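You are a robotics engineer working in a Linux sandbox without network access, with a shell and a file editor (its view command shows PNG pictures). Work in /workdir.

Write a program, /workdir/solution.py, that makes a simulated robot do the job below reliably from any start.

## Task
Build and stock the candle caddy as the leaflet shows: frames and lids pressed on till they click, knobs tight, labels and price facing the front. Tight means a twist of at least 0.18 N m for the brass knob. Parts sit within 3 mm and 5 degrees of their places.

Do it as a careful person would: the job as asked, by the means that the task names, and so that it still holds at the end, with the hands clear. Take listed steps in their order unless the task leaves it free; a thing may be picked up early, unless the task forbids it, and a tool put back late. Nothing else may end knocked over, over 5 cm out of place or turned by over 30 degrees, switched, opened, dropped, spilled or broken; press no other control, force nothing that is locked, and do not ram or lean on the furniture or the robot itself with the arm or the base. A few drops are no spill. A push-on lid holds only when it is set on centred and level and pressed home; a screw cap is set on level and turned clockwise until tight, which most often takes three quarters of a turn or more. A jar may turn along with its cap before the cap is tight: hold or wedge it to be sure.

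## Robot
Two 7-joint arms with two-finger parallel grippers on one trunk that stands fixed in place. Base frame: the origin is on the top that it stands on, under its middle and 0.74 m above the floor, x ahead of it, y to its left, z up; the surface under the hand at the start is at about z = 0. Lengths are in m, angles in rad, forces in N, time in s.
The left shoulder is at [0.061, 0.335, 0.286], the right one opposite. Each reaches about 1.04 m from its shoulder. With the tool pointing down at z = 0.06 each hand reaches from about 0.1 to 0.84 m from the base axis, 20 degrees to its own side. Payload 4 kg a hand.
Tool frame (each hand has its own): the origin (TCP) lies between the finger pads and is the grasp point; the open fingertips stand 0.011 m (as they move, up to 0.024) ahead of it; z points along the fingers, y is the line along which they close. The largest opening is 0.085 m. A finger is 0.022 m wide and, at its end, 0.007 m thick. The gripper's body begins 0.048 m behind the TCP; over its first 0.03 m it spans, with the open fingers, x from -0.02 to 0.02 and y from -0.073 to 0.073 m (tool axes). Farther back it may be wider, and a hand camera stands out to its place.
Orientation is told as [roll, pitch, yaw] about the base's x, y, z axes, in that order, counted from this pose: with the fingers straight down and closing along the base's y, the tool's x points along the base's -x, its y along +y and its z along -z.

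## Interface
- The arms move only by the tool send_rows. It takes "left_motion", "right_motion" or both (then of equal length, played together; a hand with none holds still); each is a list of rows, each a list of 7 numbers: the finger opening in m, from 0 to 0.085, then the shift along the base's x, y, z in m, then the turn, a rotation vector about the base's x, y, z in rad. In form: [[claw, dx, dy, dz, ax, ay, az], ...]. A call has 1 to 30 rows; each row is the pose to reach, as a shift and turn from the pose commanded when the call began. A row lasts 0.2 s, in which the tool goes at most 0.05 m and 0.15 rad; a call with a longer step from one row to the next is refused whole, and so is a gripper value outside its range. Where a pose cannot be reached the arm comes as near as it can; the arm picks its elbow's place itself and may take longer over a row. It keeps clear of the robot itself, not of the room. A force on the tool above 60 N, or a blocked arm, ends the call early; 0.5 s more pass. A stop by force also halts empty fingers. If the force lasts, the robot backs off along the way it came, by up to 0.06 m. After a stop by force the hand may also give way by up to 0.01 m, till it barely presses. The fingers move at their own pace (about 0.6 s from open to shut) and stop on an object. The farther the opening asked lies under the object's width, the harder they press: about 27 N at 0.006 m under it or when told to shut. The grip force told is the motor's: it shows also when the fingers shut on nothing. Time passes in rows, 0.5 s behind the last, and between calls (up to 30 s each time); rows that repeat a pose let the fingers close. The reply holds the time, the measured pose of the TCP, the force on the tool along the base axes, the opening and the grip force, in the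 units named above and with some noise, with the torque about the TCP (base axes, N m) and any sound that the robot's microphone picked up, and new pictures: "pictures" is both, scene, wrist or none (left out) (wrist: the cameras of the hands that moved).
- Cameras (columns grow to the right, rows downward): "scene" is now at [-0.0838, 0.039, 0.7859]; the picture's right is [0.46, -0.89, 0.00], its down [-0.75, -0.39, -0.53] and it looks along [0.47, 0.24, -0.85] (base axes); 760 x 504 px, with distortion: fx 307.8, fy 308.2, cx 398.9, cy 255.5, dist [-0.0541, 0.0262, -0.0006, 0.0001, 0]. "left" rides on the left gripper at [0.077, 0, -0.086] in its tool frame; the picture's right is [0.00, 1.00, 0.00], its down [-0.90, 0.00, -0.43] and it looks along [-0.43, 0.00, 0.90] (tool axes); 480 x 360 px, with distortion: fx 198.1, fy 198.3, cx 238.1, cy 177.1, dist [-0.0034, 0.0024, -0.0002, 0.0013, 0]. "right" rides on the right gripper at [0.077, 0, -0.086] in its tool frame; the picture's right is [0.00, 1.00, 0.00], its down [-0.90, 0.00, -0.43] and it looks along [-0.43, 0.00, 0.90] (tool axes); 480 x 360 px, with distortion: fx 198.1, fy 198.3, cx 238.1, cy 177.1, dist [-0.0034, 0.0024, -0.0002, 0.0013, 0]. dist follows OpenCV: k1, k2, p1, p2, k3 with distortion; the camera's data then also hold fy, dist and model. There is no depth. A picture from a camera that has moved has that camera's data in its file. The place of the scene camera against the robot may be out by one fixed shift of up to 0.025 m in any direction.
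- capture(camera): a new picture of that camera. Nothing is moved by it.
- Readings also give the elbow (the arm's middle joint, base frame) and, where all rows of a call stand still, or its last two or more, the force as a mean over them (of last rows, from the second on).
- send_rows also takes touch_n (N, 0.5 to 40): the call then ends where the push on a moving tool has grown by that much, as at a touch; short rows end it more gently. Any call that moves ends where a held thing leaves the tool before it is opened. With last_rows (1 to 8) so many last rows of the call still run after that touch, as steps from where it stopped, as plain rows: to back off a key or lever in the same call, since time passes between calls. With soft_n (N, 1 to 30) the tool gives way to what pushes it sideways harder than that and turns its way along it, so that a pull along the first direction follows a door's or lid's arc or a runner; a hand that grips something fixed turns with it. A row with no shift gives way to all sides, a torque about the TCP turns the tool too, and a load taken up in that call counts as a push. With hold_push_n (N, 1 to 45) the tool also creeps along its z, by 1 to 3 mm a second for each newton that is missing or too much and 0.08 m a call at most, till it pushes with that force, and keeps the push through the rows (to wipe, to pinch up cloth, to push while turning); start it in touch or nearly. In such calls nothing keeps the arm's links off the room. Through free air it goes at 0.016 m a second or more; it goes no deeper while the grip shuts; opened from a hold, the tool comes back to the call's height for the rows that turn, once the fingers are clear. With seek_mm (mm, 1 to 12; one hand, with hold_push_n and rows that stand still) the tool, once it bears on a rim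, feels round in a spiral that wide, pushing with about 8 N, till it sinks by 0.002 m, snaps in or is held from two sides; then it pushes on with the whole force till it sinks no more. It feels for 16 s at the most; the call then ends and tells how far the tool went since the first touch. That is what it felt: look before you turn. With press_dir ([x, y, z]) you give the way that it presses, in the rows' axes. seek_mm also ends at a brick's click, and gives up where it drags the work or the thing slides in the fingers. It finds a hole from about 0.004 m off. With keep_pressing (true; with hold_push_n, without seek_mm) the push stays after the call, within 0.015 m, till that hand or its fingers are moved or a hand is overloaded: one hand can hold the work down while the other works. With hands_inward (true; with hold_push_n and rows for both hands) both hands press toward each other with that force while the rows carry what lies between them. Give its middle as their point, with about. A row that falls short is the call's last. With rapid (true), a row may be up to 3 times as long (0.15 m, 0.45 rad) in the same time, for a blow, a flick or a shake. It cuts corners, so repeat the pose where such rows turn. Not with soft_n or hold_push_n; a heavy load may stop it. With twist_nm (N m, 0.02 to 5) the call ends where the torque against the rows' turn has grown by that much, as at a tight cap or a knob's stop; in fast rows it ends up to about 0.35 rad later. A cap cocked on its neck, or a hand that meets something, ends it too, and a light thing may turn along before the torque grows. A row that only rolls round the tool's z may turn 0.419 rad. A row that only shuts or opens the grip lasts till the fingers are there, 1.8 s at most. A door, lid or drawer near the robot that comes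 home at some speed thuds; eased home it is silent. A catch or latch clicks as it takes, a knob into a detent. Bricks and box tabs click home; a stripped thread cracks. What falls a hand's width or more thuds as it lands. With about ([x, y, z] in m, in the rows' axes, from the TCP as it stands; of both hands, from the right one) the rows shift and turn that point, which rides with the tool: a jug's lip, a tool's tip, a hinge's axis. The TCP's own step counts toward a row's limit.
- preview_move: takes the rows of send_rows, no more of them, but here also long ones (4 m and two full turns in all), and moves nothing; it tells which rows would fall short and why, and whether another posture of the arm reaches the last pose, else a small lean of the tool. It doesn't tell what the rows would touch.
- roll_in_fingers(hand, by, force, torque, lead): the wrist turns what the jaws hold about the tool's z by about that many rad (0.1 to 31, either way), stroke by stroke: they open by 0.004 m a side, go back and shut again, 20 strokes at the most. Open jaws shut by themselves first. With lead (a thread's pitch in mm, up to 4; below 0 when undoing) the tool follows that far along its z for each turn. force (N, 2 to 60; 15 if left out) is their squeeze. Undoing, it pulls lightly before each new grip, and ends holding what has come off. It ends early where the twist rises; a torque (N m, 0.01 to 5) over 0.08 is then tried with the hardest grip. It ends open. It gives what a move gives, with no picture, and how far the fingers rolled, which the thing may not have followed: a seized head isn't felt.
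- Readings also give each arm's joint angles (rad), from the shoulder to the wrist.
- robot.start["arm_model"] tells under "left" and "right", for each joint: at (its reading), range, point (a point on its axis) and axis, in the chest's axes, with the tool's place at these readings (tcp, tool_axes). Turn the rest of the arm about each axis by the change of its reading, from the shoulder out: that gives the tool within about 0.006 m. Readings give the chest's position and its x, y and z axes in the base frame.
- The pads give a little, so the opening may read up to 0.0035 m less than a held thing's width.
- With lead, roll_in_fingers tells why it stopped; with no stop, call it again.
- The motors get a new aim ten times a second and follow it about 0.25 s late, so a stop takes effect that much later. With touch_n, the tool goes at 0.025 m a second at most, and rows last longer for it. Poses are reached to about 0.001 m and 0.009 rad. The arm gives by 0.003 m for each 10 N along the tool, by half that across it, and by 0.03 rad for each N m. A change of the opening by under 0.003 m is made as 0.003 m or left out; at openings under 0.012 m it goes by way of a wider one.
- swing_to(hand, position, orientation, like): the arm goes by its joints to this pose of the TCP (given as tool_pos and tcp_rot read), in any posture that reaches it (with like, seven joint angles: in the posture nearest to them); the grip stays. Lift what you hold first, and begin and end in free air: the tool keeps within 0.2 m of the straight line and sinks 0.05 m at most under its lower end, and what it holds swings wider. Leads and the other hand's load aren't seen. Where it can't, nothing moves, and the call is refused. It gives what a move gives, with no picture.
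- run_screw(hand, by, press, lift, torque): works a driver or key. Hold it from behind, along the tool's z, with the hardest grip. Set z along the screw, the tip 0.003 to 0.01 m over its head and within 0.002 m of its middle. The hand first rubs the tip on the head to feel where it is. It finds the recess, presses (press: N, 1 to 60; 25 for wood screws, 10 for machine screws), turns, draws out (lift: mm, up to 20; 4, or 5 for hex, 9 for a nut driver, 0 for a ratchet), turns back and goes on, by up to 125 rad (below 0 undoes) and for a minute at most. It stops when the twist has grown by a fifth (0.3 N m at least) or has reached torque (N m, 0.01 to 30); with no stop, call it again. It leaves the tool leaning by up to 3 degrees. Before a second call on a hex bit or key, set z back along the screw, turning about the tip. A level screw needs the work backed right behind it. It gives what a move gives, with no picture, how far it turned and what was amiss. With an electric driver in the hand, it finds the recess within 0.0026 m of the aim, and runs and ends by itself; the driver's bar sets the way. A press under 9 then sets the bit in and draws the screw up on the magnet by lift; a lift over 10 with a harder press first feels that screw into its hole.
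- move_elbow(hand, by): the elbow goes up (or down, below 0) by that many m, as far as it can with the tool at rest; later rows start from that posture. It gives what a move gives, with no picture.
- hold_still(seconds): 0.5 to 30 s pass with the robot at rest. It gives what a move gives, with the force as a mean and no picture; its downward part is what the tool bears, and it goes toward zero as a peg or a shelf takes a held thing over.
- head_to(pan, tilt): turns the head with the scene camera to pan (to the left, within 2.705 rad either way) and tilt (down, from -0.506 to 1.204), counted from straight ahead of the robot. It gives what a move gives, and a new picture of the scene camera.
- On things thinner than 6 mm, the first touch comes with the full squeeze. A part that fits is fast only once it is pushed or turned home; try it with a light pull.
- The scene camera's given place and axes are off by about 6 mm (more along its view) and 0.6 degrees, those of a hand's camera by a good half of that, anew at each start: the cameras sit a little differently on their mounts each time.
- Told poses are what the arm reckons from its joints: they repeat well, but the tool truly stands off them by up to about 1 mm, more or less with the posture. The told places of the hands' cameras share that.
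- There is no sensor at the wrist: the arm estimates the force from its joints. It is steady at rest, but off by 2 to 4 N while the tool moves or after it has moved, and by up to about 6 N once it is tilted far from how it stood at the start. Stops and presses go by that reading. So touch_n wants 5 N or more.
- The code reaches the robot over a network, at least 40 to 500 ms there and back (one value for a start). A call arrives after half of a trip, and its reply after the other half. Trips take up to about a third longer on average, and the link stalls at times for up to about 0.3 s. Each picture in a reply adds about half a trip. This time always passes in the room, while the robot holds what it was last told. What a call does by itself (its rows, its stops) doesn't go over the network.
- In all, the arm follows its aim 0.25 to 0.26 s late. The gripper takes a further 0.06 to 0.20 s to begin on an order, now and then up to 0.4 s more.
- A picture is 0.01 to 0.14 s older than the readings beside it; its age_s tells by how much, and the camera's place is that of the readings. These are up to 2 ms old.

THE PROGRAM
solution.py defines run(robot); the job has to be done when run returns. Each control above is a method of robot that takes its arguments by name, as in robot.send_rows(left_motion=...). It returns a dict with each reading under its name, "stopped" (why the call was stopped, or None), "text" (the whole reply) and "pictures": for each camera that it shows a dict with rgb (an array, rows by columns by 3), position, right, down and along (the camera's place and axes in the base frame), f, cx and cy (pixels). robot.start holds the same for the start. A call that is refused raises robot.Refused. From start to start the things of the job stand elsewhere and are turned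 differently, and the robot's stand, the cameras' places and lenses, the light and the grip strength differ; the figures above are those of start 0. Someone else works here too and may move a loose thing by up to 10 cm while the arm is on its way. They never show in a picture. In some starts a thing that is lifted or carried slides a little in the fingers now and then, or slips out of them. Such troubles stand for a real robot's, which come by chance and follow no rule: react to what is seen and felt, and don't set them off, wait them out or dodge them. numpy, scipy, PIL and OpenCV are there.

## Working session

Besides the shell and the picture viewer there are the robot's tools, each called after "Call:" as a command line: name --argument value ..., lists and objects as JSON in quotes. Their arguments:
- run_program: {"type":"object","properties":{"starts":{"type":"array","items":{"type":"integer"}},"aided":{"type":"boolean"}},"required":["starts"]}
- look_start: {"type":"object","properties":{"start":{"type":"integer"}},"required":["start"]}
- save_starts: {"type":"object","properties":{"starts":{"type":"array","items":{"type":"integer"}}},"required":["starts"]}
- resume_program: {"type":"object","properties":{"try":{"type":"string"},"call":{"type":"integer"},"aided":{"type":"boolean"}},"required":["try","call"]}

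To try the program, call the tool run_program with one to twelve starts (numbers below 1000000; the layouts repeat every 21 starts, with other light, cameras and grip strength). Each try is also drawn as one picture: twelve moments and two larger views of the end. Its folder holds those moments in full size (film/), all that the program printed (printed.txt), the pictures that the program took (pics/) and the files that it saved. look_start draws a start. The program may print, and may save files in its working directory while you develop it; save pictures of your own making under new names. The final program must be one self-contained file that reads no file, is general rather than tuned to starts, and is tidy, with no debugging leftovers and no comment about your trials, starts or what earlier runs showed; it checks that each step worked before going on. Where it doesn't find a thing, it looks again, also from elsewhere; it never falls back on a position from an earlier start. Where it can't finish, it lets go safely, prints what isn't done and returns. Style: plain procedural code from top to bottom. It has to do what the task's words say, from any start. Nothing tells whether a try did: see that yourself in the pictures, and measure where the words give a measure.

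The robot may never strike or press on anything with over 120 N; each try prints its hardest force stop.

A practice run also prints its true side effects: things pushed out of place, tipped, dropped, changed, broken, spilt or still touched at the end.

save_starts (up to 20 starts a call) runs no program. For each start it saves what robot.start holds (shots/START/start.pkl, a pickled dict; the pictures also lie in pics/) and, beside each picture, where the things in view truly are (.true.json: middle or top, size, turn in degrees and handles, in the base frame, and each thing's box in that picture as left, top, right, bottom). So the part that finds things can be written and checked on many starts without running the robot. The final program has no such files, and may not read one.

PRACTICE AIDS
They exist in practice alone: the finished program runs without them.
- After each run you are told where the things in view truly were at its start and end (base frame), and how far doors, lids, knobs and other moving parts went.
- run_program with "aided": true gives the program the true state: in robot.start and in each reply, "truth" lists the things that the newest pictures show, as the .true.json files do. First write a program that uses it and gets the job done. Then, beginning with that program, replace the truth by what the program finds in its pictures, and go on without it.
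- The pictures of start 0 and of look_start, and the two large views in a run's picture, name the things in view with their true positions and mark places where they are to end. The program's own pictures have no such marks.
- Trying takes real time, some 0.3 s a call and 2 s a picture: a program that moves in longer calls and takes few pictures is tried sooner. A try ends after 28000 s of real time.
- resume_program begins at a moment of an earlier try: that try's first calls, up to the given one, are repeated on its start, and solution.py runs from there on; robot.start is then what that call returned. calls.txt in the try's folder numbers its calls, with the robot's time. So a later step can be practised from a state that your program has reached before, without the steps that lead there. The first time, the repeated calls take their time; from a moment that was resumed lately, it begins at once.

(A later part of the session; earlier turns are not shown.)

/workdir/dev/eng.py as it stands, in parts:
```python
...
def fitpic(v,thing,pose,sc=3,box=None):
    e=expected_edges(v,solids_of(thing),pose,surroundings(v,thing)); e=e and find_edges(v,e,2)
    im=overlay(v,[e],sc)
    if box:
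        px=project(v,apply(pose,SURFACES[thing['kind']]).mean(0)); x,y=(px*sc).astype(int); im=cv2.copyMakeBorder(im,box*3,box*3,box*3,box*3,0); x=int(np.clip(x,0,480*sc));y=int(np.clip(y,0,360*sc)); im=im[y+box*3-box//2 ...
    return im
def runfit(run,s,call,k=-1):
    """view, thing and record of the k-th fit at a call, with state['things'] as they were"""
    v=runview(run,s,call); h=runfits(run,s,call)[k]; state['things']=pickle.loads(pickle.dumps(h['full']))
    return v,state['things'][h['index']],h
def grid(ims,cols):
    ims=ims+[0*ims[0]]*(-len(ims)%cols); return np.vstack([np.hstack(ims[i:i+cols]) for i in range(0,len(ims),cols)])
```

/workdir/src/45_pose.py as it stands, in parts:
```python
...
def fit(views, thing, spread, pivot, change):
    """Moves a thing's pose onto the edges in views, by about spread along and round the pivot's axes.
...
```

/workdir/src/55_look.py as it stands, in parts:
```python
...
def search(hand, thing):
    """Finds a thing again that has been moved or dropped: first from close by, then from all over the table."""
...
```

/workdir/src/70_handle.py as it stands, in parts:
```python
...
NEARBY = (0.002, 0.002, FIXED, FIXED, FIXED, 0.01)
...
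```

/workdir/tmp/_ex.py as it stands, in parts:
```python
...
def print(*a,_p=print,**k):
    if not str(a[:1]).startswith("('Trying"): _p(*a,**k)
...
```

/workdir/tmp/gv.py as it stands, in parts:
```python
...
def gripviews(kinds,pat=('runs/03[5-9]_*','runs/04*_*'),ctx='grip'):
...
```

```bash
cd /workdir && cat > tmp/slides.py <<'EOF'
import glob,re,numpy as np,collections
seen=0
for d in sorted(glob.glob('runs/03[1-9]_*')+glob.glob('runs/04[03]_*')):
    try: L=open(d+'/log.txt').read().splitlines()
    except: continue
    seen+=1
    last=None
    for l in L:
        if 'install' in l or 'fetch' in l: last=None
        m=re.search(r'fit@(\d+) (.*?) HELD( NONE)? q([\d.]+) n(\d+).*?moved \[(.*?)\] \[(.*?)\].*?ERR (\S+) (\S+) (\S+)(.*)',l)
        if not m: continue
        mv=np.array(m[6].split(),float); err=np.array([m[8],m[9],m[10]],float)
        if last is None and (abs(mv[2])>4 or abs(err[2])>4 or m[3] or float(m[4])<0.6):
            print(d[5:],m[1],m[2],m[3] or '',m[4],m[5],mv,m[7],err,m[11]); last=1
print(seen)
EOF
python3 tmp/slides.py
```

```text
031_start22 152 brown candle  0.84 76 [ 2.  -2.4  7.5] 31. 36. -0. [-0.8 -2.1 -2. ]  yaw -3.4 tilt 0
031_start22 222 lid  0.94 48 [ 0.   0.7 -0.8] -16. -24.  -0. [-24.2 -81.1  35.3]  yaw 0.0 tilt 0
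031_start22 273 frame  0.96 91 [-5.   0.5  6.4]  -3. -23.   2. [0.1 3.3 0.5]  yaw 0.1 tilt 2
031_start22 341 green candle  0.77 102 [ 0.1 -1.2  9.9]   4. -15.   0. [ 0.  -0.8  0.6]  yaw 3.0 tilt 1
031_start23 216 lid  0.94 68 [ 0.8  0.5 -0.7] -9. -6.  0. [-175.1   79.4  104.1]  yaw 0.0 tilt 0
031_start23 266 lid  0.95 70 [ 0.9 -0.7 -1.1]  -8. -16.  -0. [ 0.6 86.7 36.8]  yaw 0.0 tilt 0
031_start23 316 frame  NONE 0.25 51 [-5.5  0.6 11.1]  -2. -19.   3. [-1.6  5.8 19.3]  yaw 0.4 tilt 0
031_start23 320 frame  NONE 0.25 50 [-5.6  0.8 11.4]  -3. -20.   3. [-1.8  5.8 19. ]  yaw 0.4 tilt 0
031_start23 324 frame  0.94 187 [-8.7  0.8 29.7]  -3. -37.   0. [-1.8  5.  -0.1]  yaw 0.4 tilt 2
031_start23 349 frame  0.98 208 [ 0.5 -0.3  6.2]  2.  7. -3. [-0.8  0.4 -0.3]  yaw 0.6 tilt 0
031_start23 561 bar  0.88 67 [-1.3  0.3 -2.4] -3. 44.  2. [-1.1 -1.5 30. ]  yaw 0.7 tilt 7
031_start26 171 lid  0.97 62 [ 2.   0.3 -1.4]   1. -23.   0. [-132.3  101.6  105. ]  yaw 0.0 tilt 0
031_start26 223 lid  0.97 58 [-0.5  0.5  0. ]  -7. -38.  -0. [-15.5  81.8  35.8]  yaw 0.0 tilt 0
031_start27 239 lid  0.93 69 [ 1.   0.5 -1.5] 21. -5.  0. [-145.   152.   105.2]  yaw 0.0 tilt 0
031_start27 532 lid  1.00 70 [ 1.3 -0.  -1. ]  23. -19.   0. [  1.1 -48.1 156. ]  yaw 0.0 tilt 0
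031_start28 190 lid  0.99 68 [ 0.5 -0.2 -0.9]  6. -5. -0. [-121.5  103.   104.1]  yaw 0.0 tilt 0
031_start28 377 lid  0.99 73 [ 0.   0.4 -0.9] -29. -12.  -0. [  1.7 -52.7 155.4]  yaw 0.0 tilt 0
031_start31 384 lid  0.99 70 [ 0.3 -0.1 -0.3]  -1. -15.   0. [-10.1 -47.4 154.6]  yaw 0.0 tilt 0
031_start32 165 lid  0.94 68 [ 0.8 -0.8 -0.4] -25. -21.  -0. [-203.6  266.8  103.5]  yaw 0.0 tilt 0
031_start32 238 frame  0.98 190 [0.6 0.4 5. ]  1.  7. -0. [-0.9  0.1  0.4]  yaw -0.4 tilt 0
031_start32 255 frame  0.96 103 [-0.3  0.4  5.4]  1.  1. -1. [-0.8  0.2  1.2]  yaw 0.3 tilt 0
031_start32 380 lid  0.94 72 [ 0.  -0.4 -0.3] -20. -21.  -0. [ -8.6  48.6 154.9]  yaw 0.0 tilt 0
031_start33 174 lid  1.00 78 [-0.2 -0.1 -0.3]  -2. -24.  -0. [-122.6  102.5  103.7]  yaw 0.0 tilt 0
031_start33 225 lid  0.86 60 [-0.1  0.7 -0.7]  -5. -22.  -0. [-9.9 84.8 35.3]  yaw 0.0 tilt 0
031_start34 197 lid  0.90 46 [ 0.6 -0.7 -0.6]  13. -24.   0. [ 14.3 -83.4  35.3]  yaw 0.0 tilt 0
031_start34 363 lid  0.95 76 [-0.3 -0.1 -0.1]   5. -21.  -0. [  7.  -35.9 154.1]  yaw 0.0 tilt 0
031_start36 172 lid  0.99 75 [ 1.   0.3 -1.1]  20. -15.  -0. [-178.8  161.5  104.3]  yaw 0.0 tilt 0
031_start36 225 lid  0.96 74 [ 1.  -0.1 -0.1]   1. -23.  -0. [-6.  84.  35.2]  yaw 0.0 tilt 0
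031_start37 348 tier  0.98 465 [-0.2  0.2  5.3]  0.  8. -2. [-0.   0.8  0.1]  yaw 0.2 tilt 0
031_start37 440 lid  0.99 73 [ 0.5 -0.4 -0.7]  10. -16.   0. [ -5.6 -47.7 154.6]  yaw 0.0 tilt 0
031_start38 181 lid  0.96 70 [ 0.5 -0.2 -0.5] -5. -9.  0. [-172.3  136.8  104.3]  yaw 0.0 tilt 0
031_start38 236 lid  0.99 67 [ 0.4  0.3 -0.8]  10. -22.   0. [-4.9 82.9 36. ]  yaw 0.0 tilt 0
035_start40 173 lid  0.95 53 [-0.   0.2  0.1]  12. -28.   0. [-141.7  121.9  103.1]  yaw 0.0 tilt 0
035_start40 221 lid  1.00 59 [ 0.9  0.3 -0.3]   6. -35.  -0. [-2.7 87.  34.9]  yaw 0.0 tilt 0
035_start42 182 lid  0.99 76 [ 0.8  0.1 -1.4]   0. -13.  -0. [-202.5  112.6  105. ]  yaw 0.0 tilt 0
035_start42 449 lid  0.99 76 [ 0.1  0.6 -0. ] -17. -38.  -0. [ -4.3 -52.5 153.9]  yaw 0.0 tilt 0
035_start43 129 green candle  0.87 78 [ 0.8 -1.9  7. ] 33. 45. -0. [ 0.5 -3.  -1.6]  yaw -2.4 tilt 1
035_start43 156 brown candle  0.80 86 [ 0.6 -1.5  8.2] 28. 42. -0. [-0.7 -2.7 -1.6]  yaw -2.5 tilt 0
035_start43 174 lid  0.91 67 [ 0.7 -0.7 -0.6]   4. -17.  -0. [-169.7  299.1  104. ]  yaw 0.0 tilt 0
035_start43 236 lid  0.92 44 [ 0.6 -0.1 -0.3]   0. -29.   0. [-24.2 -81.2  35.2]  yaw 0.0 tilt 0
035_start44 165 lid  0.96 67 [ 0.5 -0.2 -0.1]  -7. -21.  -0. [-173.7   79.6  103.3]  yaw 0.0 tilt 0
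035_start44 238 lid  0.99 72 [ 0.6 -0.7 -0.5]  -3. -11.  -0. [ 2.3 88.1 35.7]  yaw 0.0 tilt 0
035_start44 445 bar  0.83 79 [ 0.  -0.4 -3.8]   2. -22.   2. [-0.3  0.2  4.5]  yaw -0.0 tilt 1
035_start45 270 frame  0.93 86 [ 0.5 -0.7  8.1] 2. 3. 1. [0.3 1.3 0.3]  yaw 0.6 tilt 0
035_start45 364 lid  0.99 67 [ 0.1 -0.4 -0. ]  -4. -34.  -0. [  0.7 -52.7 154.5]  yaw 0.0 tilt 0
035_start45 448 knob  0.77 23 [0.1 0.1 6.4]  2.  3. -0. [ 1.3 -0.   0.8]  yaw 0.0 tilt 1
035_start46 302 lid  1.00 83 [ 1.  -0.3 -0.3]  4. -9.  0. [-142.6   67.   104.1]  yaw 0.0 tilt 0
035_start46 429 tier  0.82 409 [-3.5 -0.   0. ]   -5. -157.    2. [-0.7  3.  26.3]  yaw -0.0 tilt 10
035_start46 518 lid  0.96 74 [ 1.1  0.3 -0.9]  -1. -19.   0. [ 19.4 -48.  154.9]  yaw 0.0 tilt 0
035_start47 176 lid  0.94 67 [ 1.3 -0.2 -0.8]  11. -15.   0. [-133.7  102.4  104.1]  yaw 0.0 tilt 0
035_start47 255 lid  0.93 50 [ 1.1 -0.3 -0.9]  -4. -27.   0. [-14.5  84.5  36.3]  yaw 0.0 tilt 0
035_start47 458 bar  0.85 61 [-1.4 -0.3  5.5]   2. -40.  -5. [-0.9 -1.3  8.4]  yaw 0.3 tilt 3
035_start51 181 lid  0.93 71 [ 0.1 -0.  -0.9] -29.  -5.   0. [-132.2  311.3  104.2]  yaw 0.0 tilt 0
035_start51 232 lid  0.93 57 [ 0.4 -0.1 -0.4] -13. -29.  -0. [-14.3 -83.4  35.5]  yaw 0.0 tilt 0
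035_start52 357 lid  1.00 70 [ 0.4  0.1 -0.3]  -2. -29.   0. [ -7.5 -47.7 154.6]  yaw 0.0 tilt 0
035_start56 168 lid  0.97 76 [ 0.1  0.1 -1. ]  -2. -17.   0. [-202.1   65.9  104.1]  yaw 0.0 tilt 0
035_start56 217 lid  0.91 64 [ 0.1 -0.3 -1.2] -19. -20.   0. [-3.9 86.9 36.1]  yaw 0.0 tilt 0
035_start57 174 lid  0.99 72 [ 0.5 -0.  -0.1]  -1. -16.   0. [-176.3  162.7  103.3]  yaw 0.0 tilt 0
035_start57 225 lid  0.90 56 [ 0.5  0.6 -0.5]   6. -54.   0. [-6.7 85.5 35.8]  yaw 0.0 tilt 0
036_start42 180 lid  0.97 74 [ 0.5  0.4 -1. ]  -4. -19.  -0. [-203.   112.6  103.4]  yaw 0.0 tilt 0
036_start42 369 lid  0.99 79 [-0.1 -0.2  0.2]  -3. -42.  -0. [ -5.3 -51.4 154.1]  yaw 0.0 tilt 0
036_start43 236 lid  0.85 40 [ 1.8 -0.5 -2. ]  4. -5.  0. [-23.  -83.8  37.3]  yaw 0.0 tilt 0
036_start43 287 frame  0.93 95 [-5.9  0.3  6. ]  -2. -24.   1. [1.8 3.4 0. ]  yaw 0.2 tilt 2
036_start43 450 bar  0.59 38 [-0.2 -0.1  0.3]   3. -10.   3. [ 1.3 -0.2 -0.3]  yaw -0.7 tilt 0
036_start43 614 sign  0.94 78 [-0.1  0.1  4.9] -3. -6.  1. [0.3 0.6 0.1]  yaw 0.2 tilt 0
036_start45 385 lid  1.00 71 [ 1.4 -0.3 -0.8]  -9. -41.  -0. [  1.6 -49.6 155.6]  yaw 0.0 tilt 0
036_start46 260 lid  0.98 83 [ 0.9  0.3 -0.6]  8. -6. -0. [-142.6   66.3  103.9]  yaw 0.0 tilt 0
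036_start46 445 lid  0.96 71 [ 0.1  0.1 -0.8]  -9. -17.   0. [ 18.4 -47.4 154.6]  yaw 0.0 tilt 0
036_start47 159 brown candle  0.85 82 [0.6 0.1 4.8] -19.   5.   0. [ 1.2 -0.8  2.3]  yaw 2.2 tilt 0
036_start47 178 lid  0.97 71 [ 1.  -0.8 -1.3] 20. -8.  0. [-134.1  104.3  104.4]  yaw 0.0 tilt 0
036_start47 227 lid  0.99 71 [ 1.6 -0.1 -1.2] 15. -2.  0. [-15.4  86.   35.9]  yaw 0.0 tilt 0
036_start47 278 frame  0.96 203 [ 1.8  1.  10.8] -5. 13.  3. [-0.2 -0.6  0.2]  yaw -0.3 tilt 1
036_start48 250 lid  0.85 46 [ 1.2  0.1 -0.9]  9. -9. -0. [-145.6  151.5  104.2]  yaw 0.0 tilt 0
036_start48 368 bar  0.85 107 [3.3 0.6 7.3]  -2. 169.   4. [-1.4 -0.6 31.5]  yaw -0.0 tilt 11
036_start48 516 lid  0.99 74 [ 0.6 -0.4 -0.5]  25. -15.   0. [  2.1 -49.  155. ]  yaw 0.0 tilt 0
036_start56 173 lid  0.96 74 [ 0.7  0.5 -0.7]  -3. -16.   0. [-203.6   67.6  104.6]  yaw 0.0 tilt 0
036_start56 224 lid  0.93 68 [ 1.2 -0.1 -1.2]   4. -27.   0. [-1.7 87.4 36.2]  yaw 0.0 tilt 0
036_start58 224 lid  0.96 71 [ 1.7 -0.3 -1. ]  21. -27.   0. [13.2 83.3 35.6]  yaw 0.0 tilt 0
036_start58 476 bar  0.70 98 [-1.7 -0.7 -4.3]   4. -89.   3. [ 0.2  1.4 13.5]  yaw 0.3 tilt 5
038_start63 863 bar  0.43 48 [-0.6  0.1 -1. ]  -2. -16.   3. [ -1.5 -16.3   1. ]  yaw -0.1 tilt 180
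038_start63 906 bar  0.43 43 [-0.5 -0.2 -0.7]  1. -5.  1. [ -0.3 -13.    0.1]  yaw -0.3 tilt 180
038_start63 920 bar  0.57 76 [0.1 0.3 2.2] -1. 14. -4. [ -2.  -12.9   0.2]  yaw 0.1 tilt 179
038_start65 146 lid  0.96 71 [ 0.2 -0.4 -0.3]  -3. -24.  -0. [-172.7  164.9  103.6]  yaw 0.0 tilt 0
038_start68 146 lid  0.97 78 [-0.1 -0.4 -0.5]  14. -16.   0. [-149.9  187.4  104.1]  yaw 0.0 tilt 0
038_start72 151 lid  1.00 69 [ 1.6 -0.3 -2.5] 27. -2. -0. [-146.6  229.2  105.8]  yaw 0.0 tilt 0
038_start72 168 lid  1.00 69 [ 2.4  0.1 -1.7]  -8. -33.  -0. [-145.8  230.2  104.9]  yaw 0.0 tilt 0
038_start75 314 bar  0.82 201 [ 1.9 -0.   4.6]  3. 66.  2. [-0.4 -1.  10.7]  yaw 0.3 tilt 4
039_start69 232 lid  0.92 67 [ 0.8 -0.5 -0.8] 27. -7.  0. [-146.7  151.9  103.4]  yaw 0.0 tilt 0
039_start69 584 lid  0.95 75 [-0.6 -0.1  0.9]  -2. -35.   0. [ -1.1 -50.3 154.2]  yaw 0.0 tilt 0
039_start69 679 bar  0.75 52 [ 1.  -0.4  4.6]  5. 34.  6. [-0.7  0.  -4.3]  yaw -0.7 tilt 0
039_start76 136 green candle  NONE 0.30 30 [3.8 1.9 6.2] -26.  82.   0. [-3.8 -0.2 15.3]  yaw 0.6 tilt 0
039_start76 140 green candle  NONE 0.27 29 [3.8 2.  6.6] -30.  84.   0. [-3.7 -0.1 14.9]  yaw 0.6 tilt 0
039_start76 145 green candle  0.48 49 [-0.9  0.6 10.1]  -2. -17.   0. [-1.2  0.3 10.9]  yaw 1.4 tilt 0
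039_start76 279 lid  0.89 40 [ 0.8  0.  -0.6]  -8. -13.  -0. [ 12.4 -85.9  35.6]  yaw 0.0 tilt 0
039_start76 523 lid  0.98 42 [ 0.2  0.3 -0.4]   8. -25.   0. [  5.1 -36.6 154.5]  yaw 0.0 tilt 0
039_start77 195 lid  0.93 63 [ 1.  -0.4 -1.1]  28. -20.   0. [-201.5   66.1  104. ]  yaw 0.0 tilt 0
039_start77 302 lid  0.98 50 [ 0.5  0.9 -0.3]  -6. -19.   0. [-3.  88.  35.3]  yaw 0.0 tilt 0
039_start77 595 bar  0.88 99 [-0.4 -0.  -4.9]  -2. -33.  -0. [-0.6  0.2  4.7]  yaw -0.2 tilt 0
039_start78 227 lid  0.99 81 [ 0.9  0.4 -0.9]  9. -6.  0. [-180.3  160.1  104.4]  yaw 0.0 tilt 0
039_start78 318 lid  0.91 72 [ 1.   0.4 -0.7] -3. -8. -0. [-8.7 85.1 35.3]  yaw 0.0 tilt 0
039_start78 639 bar  0.88 203 [0.8 0.1 4.8]  3. 63. -1. [-0.4 -1.5 10. ]  yaw 0.2 tilt 4
039_start79 253 lid  0.93 64 [-0.1 -0.2  0.1]  14. -33.  -0. [-161.   127.3  103.4]  yaw 0.0 tilt 0
039_start79 341 lid  0.95 73 [0.1 0.2 0. ] -19. -12.  -0. [12.2 84.3 34.7]  yaw 0.0 tilt 0
039_start80 219 lid  0.96 69 [ 0.  -0.  -0.3]  -1. -13.   0. [-172.2  137.3  103.2]  yaw 0.0 tilt 0
039_start80 269 lid  0.88 64 [-0.4  0.6 -0.5] -17. -19.  -0. [-6.2 84.5 35.7]  yaw 0.0 tilt 0
039_start80 439 brown candle  0.44 65 [0.1 0.1 6.3]  -1. -21.   0. [-0.  -0.6 13.5]  yaw 0.3 tilt 0
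039_start81 146 brown candle  NONE 0.29 30 [-0.6  0.8 11.6]  -5. -20.   0. [-0.  -0.  12.9]  yaw 2.2 tilt 0
039_start81 150 brown candle  NONE 0.29 29 [-1.   0.8 12.1]  -6. -24.   0. [ 0.3  0.1 12.6]  yaw 2.2 tilt 0
039_start81 155 brown candle  NONE 0.40 46 [-1.2  0.3 13.3]  -6. -24.   0. [ 0.3 -1.5 11.5]  yaw 2.3 tilt 0
039_start81 772 lid  0.91 68 [-0.7  0.1  0.6]   4. -37.  -0. [ 13.5 -99.   33.1]  yaw 0.0 tilt 0
039_start82 167 lid  0.97 73 [ 0.5 -0.  -0.8] -22. -12.  -0. [-142.6  122.7  104.6]  yaw 0.0 tilt 0
039_start82 250 lid  1.00 68 [-0.5  0.7 -0.5] -21. -23.  -0. [-5.4 82.5 35.2]  yaw 0.0 tilt 0
039_start82 321 tier  1.00 458 [-2.   0.3 -0.7]    5. -140.    5. [ 0.5 -2.9 22.1]  yaw -0.3 tilt 8
039_start84 202 lid  1.00 71 [-0.5  0.3 -0.6]   4. -20.   0. [-205.2  113.4  103.5]  yaw 0.0 tilt 0
039_start84 523 lid  0.92 57 [ 0.4  0.  -0.6]   5. -15.   0. [ -4.7 -52.1 155.1]  yaw 0.0 tilt 0
039_start84 580 bar  0.83 171 [ 0.7 -0.2  2.7]  8. 39. -0. [-0.2 -0.7  6.7]  yaw -0.3 tilt 2
039_start85 289 lid  0.89 57 [0.5 0.2 0. ]   2. -18.  -0. [-23.9 -82.1  34.7]  yaw 0.0 tilt 0
039_start85 804 knob  0.89 25 [ 0.5  0.  -0.5] -4. 21. -0. [ 1.7 -1.   4.7]  yaw 0.0 tilt 5
039_start85 835 knob  1.00 32 [-0.3 -0.5 -0. ]  8. 12. -0. [ 2.5 -0.8  4.5]  yaw 0.0 tilt 6
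039_start86 251 lid  0.93 74 [ 0.7  0.2 -1.1] -11. -11.  -0. [-173.5   79.6  104.5]  yaw 0.0 tilt 0
039_start86 456 lid  0.99 76 [ 1.  -0.3 -0.8]  20. -19.   0. [  -1.9 -133.6  154.9]  yaw 0.0 tilt 0
039_start87 433 lid  0.97 69 [-0.1 -0.1 -0.3]  -7. -34.  -0. [ -1.3 100.9  34.2]  yaw 0.0 tilt 0
040_start88 261 lid  0.99 80 [ 0.4 -0.3 -0.8]  26. -17.   0. [-143.5   67.3  104.3]  yaw 0.0 tilt 0
040_start88 351 frame  0.98 186 [ 0.9 -0.2  5.4] -1.  8.  0. [-0.9 -0.1 -0.2]  yaw 0.2 tilt 0
040_start88 672 lid  0.94 68 [ 0.1 -0.1 -0.4]   2. -17.  -0. [ 18.4 -47.4 154.4]  yaw 0.0 tilt 0
040_start89 265 lid  0.93 57 [ 0.2 -0.3 -0.5]  -6. -20.  -0. [-133.7  101.7  103.9]  yaw 0.0 tilt 0
040_start89 327 lid  1.00 78 [ 0.9 -0.1 -0.5]  -6. -38.  -0. [-15.1  83.5  35.7]  yaw 0.0 tilt 0
040_start89 372 frame  0.98 214 [0.2 0.5 5.2] -0.  5. -3. [-0.3  0.7  0.5]  yaw -0.3 tilt 0
040_start89 743 bar  NONE 0.50 39 [ 0.4 -0.5 -1.2]  1. 17. -3. [-15.9  85.7   2.2]  yaw 0.3 tilt 0
040_start89 747 bar  NONE 0.48 36 [ 0.  -0.8  0.4]  1.  1. -6. [-16.2  85.7  -0.6]  yaw 0.4 tilt 0
040_start90 153 green candle  0.68 52 [-3.1 -1.1  8.2]  11. -31.   0. [ 2.5 -4.  -2. ]  yaw 111.9 tilt 0
040_start90 258 lid  0.97 72 [ 0.  -0.1 -0.6]  -0. -10.   0. [-144.1  151.7  103.2]  yaw 0.0 tilt 0
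040_start90 432 bar  0.54 97 [ 0.2 -2.   1.5] 14. 93. 12. [ 1.5  0.2 34.7]  yaw -1.1 tilt 10
040_start90 695 lid  1.00 74 [-0.1 -0.4 -0.6]  -9. -25.  -0. [  0.  -50.9 153.6]  yaw 0.0 tilt 0
040_start90 755 bar  0.86 59 [-0.5 -0.  -1.6]  0. 12. -2. [ 0.3 -0.7 10.1]  yaw 0.0 tilt 2
040_start91 474 lid  0.94 67 [ 1.1  0.4 -0.4]  10. -12.   0. [-8.7 99.  35. ]  yaw 0.0 tilt 0
040_start92 182 brown candle  NONE 0.15 18 [ 0.8  0.4 -9.1] -2.  5.  0. [-0.6  0.7 35.1]  yaw 1.4 tilt 0
040_start92 186 brown candle  NONE 0.14 17 [ 0.7  0.  -9. ] 4. 3. 0. [-0.7  1.1 35. ]  yaw 1.4 tilt 0
040_start92 190 brown candle  NONE 0.22 37 [-4.1  0.4  5.7]  -8. -61.  -0. [-1.7 -4.8 20.4]  yaw 0.9 tilt 0
040_start92 294 lid  0.97 64 [ 0.4 -0.  -0.5]  1. -7.  0. [-3.6 85.  35.7]  yaw 0.0 tilt 0
040_start92 1369 lid  1.00 51 [ 0.6 -0.3 -0.4]  -0. -26.  -0. [ -3.   37.1 154.6]  yaw 0.0 tilt 0
040_start92 1437 knob  0.58 18 [ 1.2  0.6 -0.8] -10.  36.   0. [ 1.4 -0.3  1.7]  yaw 0.0 tilt 2
040_start93 170 green candle  NONE 0.19 16 [ 0.7 -1.4  7. ]  9.  7. -0. [ 3.4  0.3 12.6]  yaw 1.0 tilt 0
040_start93 174 green candle  NONE 0.16 14 [ 2.1 -1.2  4.1]  9. 33. -0. [ 2.  -0.1 16.4]  yaw 1.0 tilt 0
040_start93 179 green candle  NONE 0.13 14 [ 0.3 -0.3  4.7]  2.  1. -0. [-3.9  0.5 15.1]  yaw 0.8 tilt 0
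040_start93 315 lid  0.97 72 [ 0.4  0.2 -0.7] -16.  -9.   0. [-132.   311.4  103.7]  yaw 0.0 tilt 0
040_start93 407 lid  1.00 77 [ 0.2  0.  -1. ] -11. -19.  -0. [-15.7 -84.8  36.1]  yaw 0.0 tilt 0
040_start93 508 green candle  NONE 0.22 29 [-0.2 -0.8  9.6]  2. -0.  0. [-14.7  -3.9  14.5]  yaw -6.8 tilt 7
040_start93 512 green candle  NONE 0.26 35 [-1.4  0.4  9.7]  -7. -12.   0. [-16.2  -2.   15. ]  yaw -7.7 tilt 13
040_start93 517 green candle  NONE 0.27 35 [0.4 1.1 9. ] -17.  13.   0. [17.5  1.2 15.4]  yaw -8.3 tilt 11
040_start94 150 green candle  NONE 0.23 31 [1.4 0.3 9.6] -5. 16. -0. [ 2.8 -0.1 16. ]  yaw -3.0 tilt 0
040_start94 154 green candle  NONE 0.24 33 [3.1 0.5 8.8] -5. 49. -0. [ 4.6 -0.1 16.9]  yaw -3.0 tilt 0
040_start94 158 green candle  NONE 0.23 33 [3.1 0.1 0.7] -7. 88.  0. [ 3.8 -1.5 24.1]  yaw -2.4 tilt 0
040_start94 476 lid  1.00 75 [ 0.3  0.3 -1.2] -30. -12.  -0. [  6.6  34.  155.2]  yaw 0.0 tilt 0
040_start94 534 bar  0.44 45 [ 0.  -0.2  0.1]  2. -3. -0. [11.4 70.4  0.1]  yaw 0.1 tilt 0
040_start94 544 bar  NONE 0.35 33 [-0.6 -0.8  2.1] 10. 23.  2. [12.9 71.  36.2]  yaw 0.1 tilt 13
040_start94 548 bar  NONE 0.10 16 [-0.7 -1.  -0.4]   3. -33.   6. [-1.7 71.8 38.3]  yaw -0.2 tilt 13
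040_start95 209 brown candle  0.82 97 [ 0.8 -2.2  4.5] 24.  3. -0. [ 1.1 -1.5  0.9]  yaw -2.6 tilt 0
040_start95 340 lid  0.91 43 [0.4 0.2 0. ]   2. -25.   0. [ 15.3 -84.4  35.2]  yaw 0.0 tilt 0
040_start96 295 lid  0.97 72 [ 1.  -0.  -0.5]  16. -19.   0. [-11.   84.5  35. ]  yaw 0.0 tilt 0
040_start96 415 green candle  0.43 60 [-0.2 -1.8 11.5]  17. -20.  -0. [-0.5  1.1 13.5]  yaw -3.4 tilt 0
040_start97 245 lid  0.94 46 [ 0.2  0.1 -0.2]   3. -27.   0. [ 13.3 -84.3  35.6]  yaw 0.0 tilt 0
040_start97 349 tier  0.95 461 [-0.1 -0.6  5.2] -1. -2.  3. [1.5 0.5 0.7]  yaw 0.3 tilt 0
040_start97 457 lid  0.92 67 [ 0.5 -0.5 -0.5]   4. -23.   0. [  7.1 -36.5 154.7]  yaw 0.0 tilt 0
040_start98 198 lid  0.94 60 [ 0.3 -0.  -0.6] -14. -15.  -0. [-203.7   67.1  103.6]  yaw 0.0 tilt 0
040_start98 275 lid  0.86 60 [-0.1 -0.6 -0.6]  1. -9. -0. [-2.4 85.  35.5]  yaw 0.0 tilt 0
040_start99 178 lid  0.96 69 [ 0.5  0.  -0.8]   0. -13.   0. [-176.3  161.3  103.6]  yaw 0.0 tilt 0
040_start99 231 lid  0.96 70 [ 1.8 -0.1 -0.6]  -4. -37.   0. [-5.8 85.7 35.9]  yaw 0.0 tilt 0
043_start100 239 lid  0.97 71 [ 1.1 -0.5 -0.8]  19. -21.   0. [12.9 83.7 34.8]  yaw 0.0 tilt 0
043_start101 220 lid  0.95 70 [-0.5 -0.3 -0.3]   2. -29.  -0. [-5.4 84.4 35.7]  yaw 0.0 tilt 0
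043_start101 292 tier  0.84 387 [ 1.3 -0.1  0.1]   4.  53. -12. [-8.4 89.3  4.8]  yaw -0.1 tilt 4
043_start101 302 tier  NONE 0.07 32 [1.5 0.8 0.7] -10.  71. -15. [-8.  82.1 30.7]  yaw -0.2 tilt 29
043_start101 307 tier  NONE 0.07 34 [0.6 0.1 0.2]   9.  35. -18. [ 1.  82.6 30. ]  yaw 0.1 tilt 29
043_start102 199 lid  0.89 42 [ 0.8 -0.2 -0.9] 10. -7.  0. [ 12.6 -83.6  36.3]  yaw 0.0 tilt 0
043_start102 408 lid  0.94 78 [ 0.3 -0.4 -0.4] -15. -29.   0. [  5.7 -34.8 155.3]  yaw 0.0 tilt 0
043_start103 174 lid  0.90 60 [ 0.2  0.3 -1.5]  20. -21.   0. [-143.   122.9  104.8]  yaw 0.0 tilt 0
043_start103 241 lid  0.91 53 [-0.9 -0.1 -0.1]  13. -38.  -0. [-4.5 83.6 34.5]  yaw 0.0 tilt 0
043_start105 181 lid  0.97 72 [ 0.6 -0.2 -0.5]   5. -15.  -0. [-203.3  113.9  103.9]  yaw 0.0 tilt 0
043_start105 384 lid  0.99 71 [0.1 0.1 0.2]  -9. -30.  -0. [ -2.6 -50.7 154.2]  yaw 0.0 tilt 0
043_start106 170 lid  0.95 73 [ 0.2 -0.2 -0.6]   1. -20.  -0. [-170.   300.5  103.5]  yaw 0.0 tilt 0
043_start106 238 lid  0.88 46 [ 0.3 -0.1 -0.3]   3. -20.   0. [-25.5 -82.7  35.3]  yaw 0.0 tilt 0
043_start107 199 lid  0.96 68 [ 1.1  0.1 -0.5] -22. -21.  -0. [-174.    76.9  103.3]  yaw 0.0 tilt 0
043_start107 248 lid  0.99 72 [-0.2 -0.1 -0. ]  -9. -19.  -0. [ 1.4 84.6 34.9]  yaw 0.0 tilt 0
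043_start108 387 lid  1.00 74 [-0.  -0.2 -0.6] -11. -18.  -0. [ -2.4 -48.8 154.8]  yaw 0.0 tilt 0
043_start109 165 lid  1.00 74 [-0.   0.6 -0.3]  -3. -17.  -0. [-142.7   67.2  103.8]  yaw 0.0 tilt 0
043_start109 271 frame  0.46 46 [ 3.8 -0.5  3.7]  3. 26.  2. [ 2.5 -2.7 26.9]  yaw 0.3 tilt 0
043_start109 292 frame  0.50 53 [ 2.5 -0.9 12.4]  3. 16. -2. [ 1.  -0.7 18.5]  yaw 0.3 tilt 1
043_start109 315 frame  0.92 188 [-11.8  -0.  -10.1]  -2. -64.   7. [ 0.7 13.6 -1.4]  yaw 0.4 tilt 7
043_start109 447 lid  1.00 69 [ 0.3 -0.   0.3]   5. -28.   0. [ 19.3 -47.2 154.1]  yaw 0.0 tilt 0
043_start110 177 lid  0.97 68 [-0.2  0.4  0.3]   7. -24.   0. [-135.5  102.9  103.1]  yaw 0.0 tilt 0
043_start110 228 lid  0.99 79 [ 0.1  0.3 -0.4] -10. -27.   0. [-14.9  82.1  35.4]  yaw 0.0 tilt 0
043_start111 207 lid  0.97 77 [ 1. -0. -1.] 11. -8.  0. [-145.1  152.1  104.2]  yaw 0.0 tilt 0
043_start111 323 bar  0.81 166 [ 7.1 -0.2 10.1]  -0. 208.   9. [-2.5 -3.8 35.1]  yaw -0.2 tilt 12
043_start111 465 lid  1.00 75 [ 1.1 -0.3 -0.9]  10. -21.   0. [  2.6 -50.  156.1]  yaw 0.0 tilt 0
043_start112 369 lid  1.00 73 [ 0.2  0.2 -0.5]   8. -29.   0. [  2.7 -49.6 155. ]  yaw 0.0 tilt 0
83
```

```bash
cd /workdir && cat > tmp/lowq.py <<'EOF'
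import glob,re,numpy as np,collections
C=collections.defaultdict(list)
for d in sorted(glob.glob('runs/03[5-9]_*')+glob.glob('runs/04[03]_*')):
    try: L=open(d+'/log.txt').read().splitlines()
    except: continue
    for l in L:
        m=re.search(r'fit@(\d+) ([a-z ]*?)( HELD)?( NONE)? q([\d.]+) n(\d+).*?moved \[(.*?)\] \[(.*?)\].*?ERR (\S+) (\S+) (\S+)(.*)',l)
        if not m or m[4]: continue
        err=np.array([m[9],m[10],m[11]],float); q=float(m[5]); n=int(m[6])
        if q<0.56 and n>=40: C[(m[2],m[3],'good' if np.linalg.norm(err)<4 else 'bad')].append(f"{d[5:].replace('_start','/')}@{m[1]}:{q}")
for k,v in sorted(C.items(),key=str): print(k,len(v),' '.join(v[:7]))
EOF
python3 tmp/lowq.py
```

```text
('bar', ' HELD', 'bad') 10 038/63@863:0.43 038/63@869:0.44 038/63@877:0.47 038/63@883:0.43 038/63@891:0.43 038/63@896:0.43 038/63@906:0.43
('bar', None, 'bad') 2 038/63@859:0.54 040/94@530:0.53
('base', None, 'good') 1 038/63@1012:0.51
('brown candle', ' HELD', 'bad') 1 039/80@439:0.44
('brown candle', None, 'good') 4 035/42@104:0.55 040/88@88:0.54 040/90@664:0.5 040/95@277:0.54
('frame', ' HELD', 'bad') 4 043/109@271:0.46 043/109@276:0.5 043/109@284:0.45 043/109@292:0.5
('green candle', ' HELD', 'bad') 2 039/76@145:0.48 040/96@415:0.43
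('green candle', None, 'bad') 1 040/91@713:0.44
('green candle', None, 'good') 8 036/42@133:0.53 036/42@308:0.49 039/77@401:0.51 039/77@431:0.53 040/92@142:0.55 043/105@322:0.49 043/110@307:0.53
('tier', None, 'good') 2 036/58@311:0.53 040/99@321:0.54
```

```bash
cd /workdir && cat dev/eng.py | grep -n "^def \|^[a-zA-Z_]* *=" ; cat tmp/gv.py; cat tmp/setup.py | head -40
```

```text
3:_root='/workdir/src/'
7:CAM_IN_TOOL=frame((0.077,0,-0.086),np.array([[0,1,0],[-0.9029,0,-0.4298],[-0.4298,0,0.9029]]).T)
8:def loadview(f,mount=None,gap=0.085):
18:def overlay(view,edges_list,sc=3,gamma=0.7):
28:def wireframe(view,scene,sc=3,gamma=0.6):
43:def ortho(view,pose,nx,ny,res):
47:def ruler(im,res,step=0.01):
53:def finger_tip(gap): return 0.011+0.013*(1-(gap/0.085)**2.3)
54:def grip0(gap):
60:def geofit(views,make,par,poses,free,mount,fitmount=False,reaches=(6,3,2,2),others=lambda v:[],full=False,which=None):
91:def crop(v,scene,P,w=480,h=480,sc=6,gamma=1.0):
94:NAMES={'caddy base':'base','upper tier':'tier','wooden handle bar':'bar','small brown candle':'brown candle','small green candle':'green candle','chalk price sign':'sign','end frame':'frame','brass knob':'knob','small candle lid':'lid'}
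95:def truth_things(s):
111:def survey_views(s,run='018'):
114:def rundir(run,s): return f'/workdir/runs/{int(run):03d}_start{s}'
115:_cache={}
116:def runlog(run,s):
119:def runview(run,s,call):
127:def runfits(run,s,call): return [h for h in runlog(run,s)[1] if h['call']==call]
128:def fitpic(v,thing,pose,sc=3,box=None):
134:def runfit(run,s,call,k=-1):
138:def grid(ims,cols):
exec(open('dev/eng.py').read())
import re
def gripviews(kinds,pat=('runs/03[5-9]_*','runs/04*_*'),ctx='grip'):
    for d in sorted(sum((glob.glob(p) for p in pat),[])):
        run,s=d.split('/')[1].split('_start'); s=int(s)
        if not os.path.exists(d+'/views.pkl') or not os.path.exists(d+'/log.txt'): continue
        last='';prev=''
        for l in open(d+'/log.txt'):
            if l.startswith(' - '): last=l.split()[1]
            m=re.match(r'\s+fit@(\d+) ([a-z ]+?) (HELD )?(NONE )?q(\S+) n(\d+) x(\d+).*ERR (\S+) (\S+) (\S+) yaw (\S+)',l)
            if m and m.group(2) in kinds and last=='fetch' and bool(re.search(r' [lr] 1 ',prev))==(ctx=='grip') and np.hypot(float(m.group(8)),float(m.group(9)))<4:
                try:
                    k=[i for i,h in enumerate(runfits(run,s,int(m.group(1)))) if h['full'][h['index']]['kind']==m.group(2)][-1]
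                    v,t,h=runfit(run,s,int(m.group(1)),k)
                except Exception as e: continue
                if h['result'] is not None: yield f'{int(run)}:{s}:{m.group(1)}',v,t,h
            elif l.startswith('  #'): prev=l
exec(open('dev/eng.py').read())
import time,sys,pickle
class R: pass
def setup(s):
    r=R(); r.start=pickle.load(open(f'shots/{s}/start.pkl','rb')); begin(r)
    T=truth_things(s)
    for t in T: t['support']=None
    for t in T:
        if t['kind']=='frame': t['support']=[x for x in T if x['kind']=='rack'][0]
        if t['kind']=='sign': t['support']=[x for x in T if x['kind']=='stand'][0]
    rng=np.random.default_rng(s); state['things']=T
    for k,n,lo,hi in(('lid',5,(0.36,-0.2),(0.56,0.0)),('brown candle',3,(0.25,0.5),(0.45,0.68)),('green candle',2,(0.25,0.5),(0.45,0.68))):
        while sum(t['kind']==k for t in T)<n:
            P=upright(*rng.uniform(lo,hi),0,0)
            if gaps_to([BOUNDS[k]],apply(inverse(P),obstacles())).min()>0.02: T.append(dict(kind=k,pose=P,support=None))
    fence_off(); state['base']=[t for t in T if t['kind']=='base'][0]
    state['parked']={'right'}
    return T
```

```bash
cd /workdir && cat > tmp/tg.py <<'EOF'
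exec(open('tmp/gv.py').read())
v,t,h=runfit('043',101,282)
a=fitpic(v,t,h['result'],sc=2)
ims=[a]
qs=[]
for name,v2,t2,h2 in gripviews(['tier'],pat=('runs/043_*',)):
    r=fit([v2],t2,NEARBY,t2['pose'],np.zeros(6)); qs.append((name,round(r[1],2),r[2]))
    if len(ims)<2: ims.append(fitpic(v2,t2,h2['result'],sc=2))
print(qs)
from PIL import Image
g=grid(ims,2)
(g if isinstance(g,Image.Image) else Image.fromarray(np.uint8(g))).save('tmp/tg.png')
EOF
python3 tmp/tg.py
```

```text
[('43:100:296', np.float64(0.97), np.int64(188)), ('43:100:301', np.float64(0.8), np.int64(429)), ('43:101:328', np.float64(0.9), np.int64(439)), ('43:102:295', np.float64(0.75), np.int64(442)), ('43:103:297', np.float64(0.81), np.int64(370)), ('43:103:313', np.float64(0.84), np.int64(400)), ('43:105:305', np.float64(0.77), np.int64(380)), ('43:106:310', np.float64(0.83), np.int64(445)), ('43:107:309', np.float64(0.82), np.int64(455)), ('43:108:282', np.float64(0.67), np.int64(351)), ('43:109:365', np.float64(0.87), np.int64(419)), ('43:110:291', np.float64(0.91), np.int64(461)), ('43:111:361', np.float64(0.78), np.int64(461)), ('43:112:286', np.float64(0.92), np.int64(456))]
```

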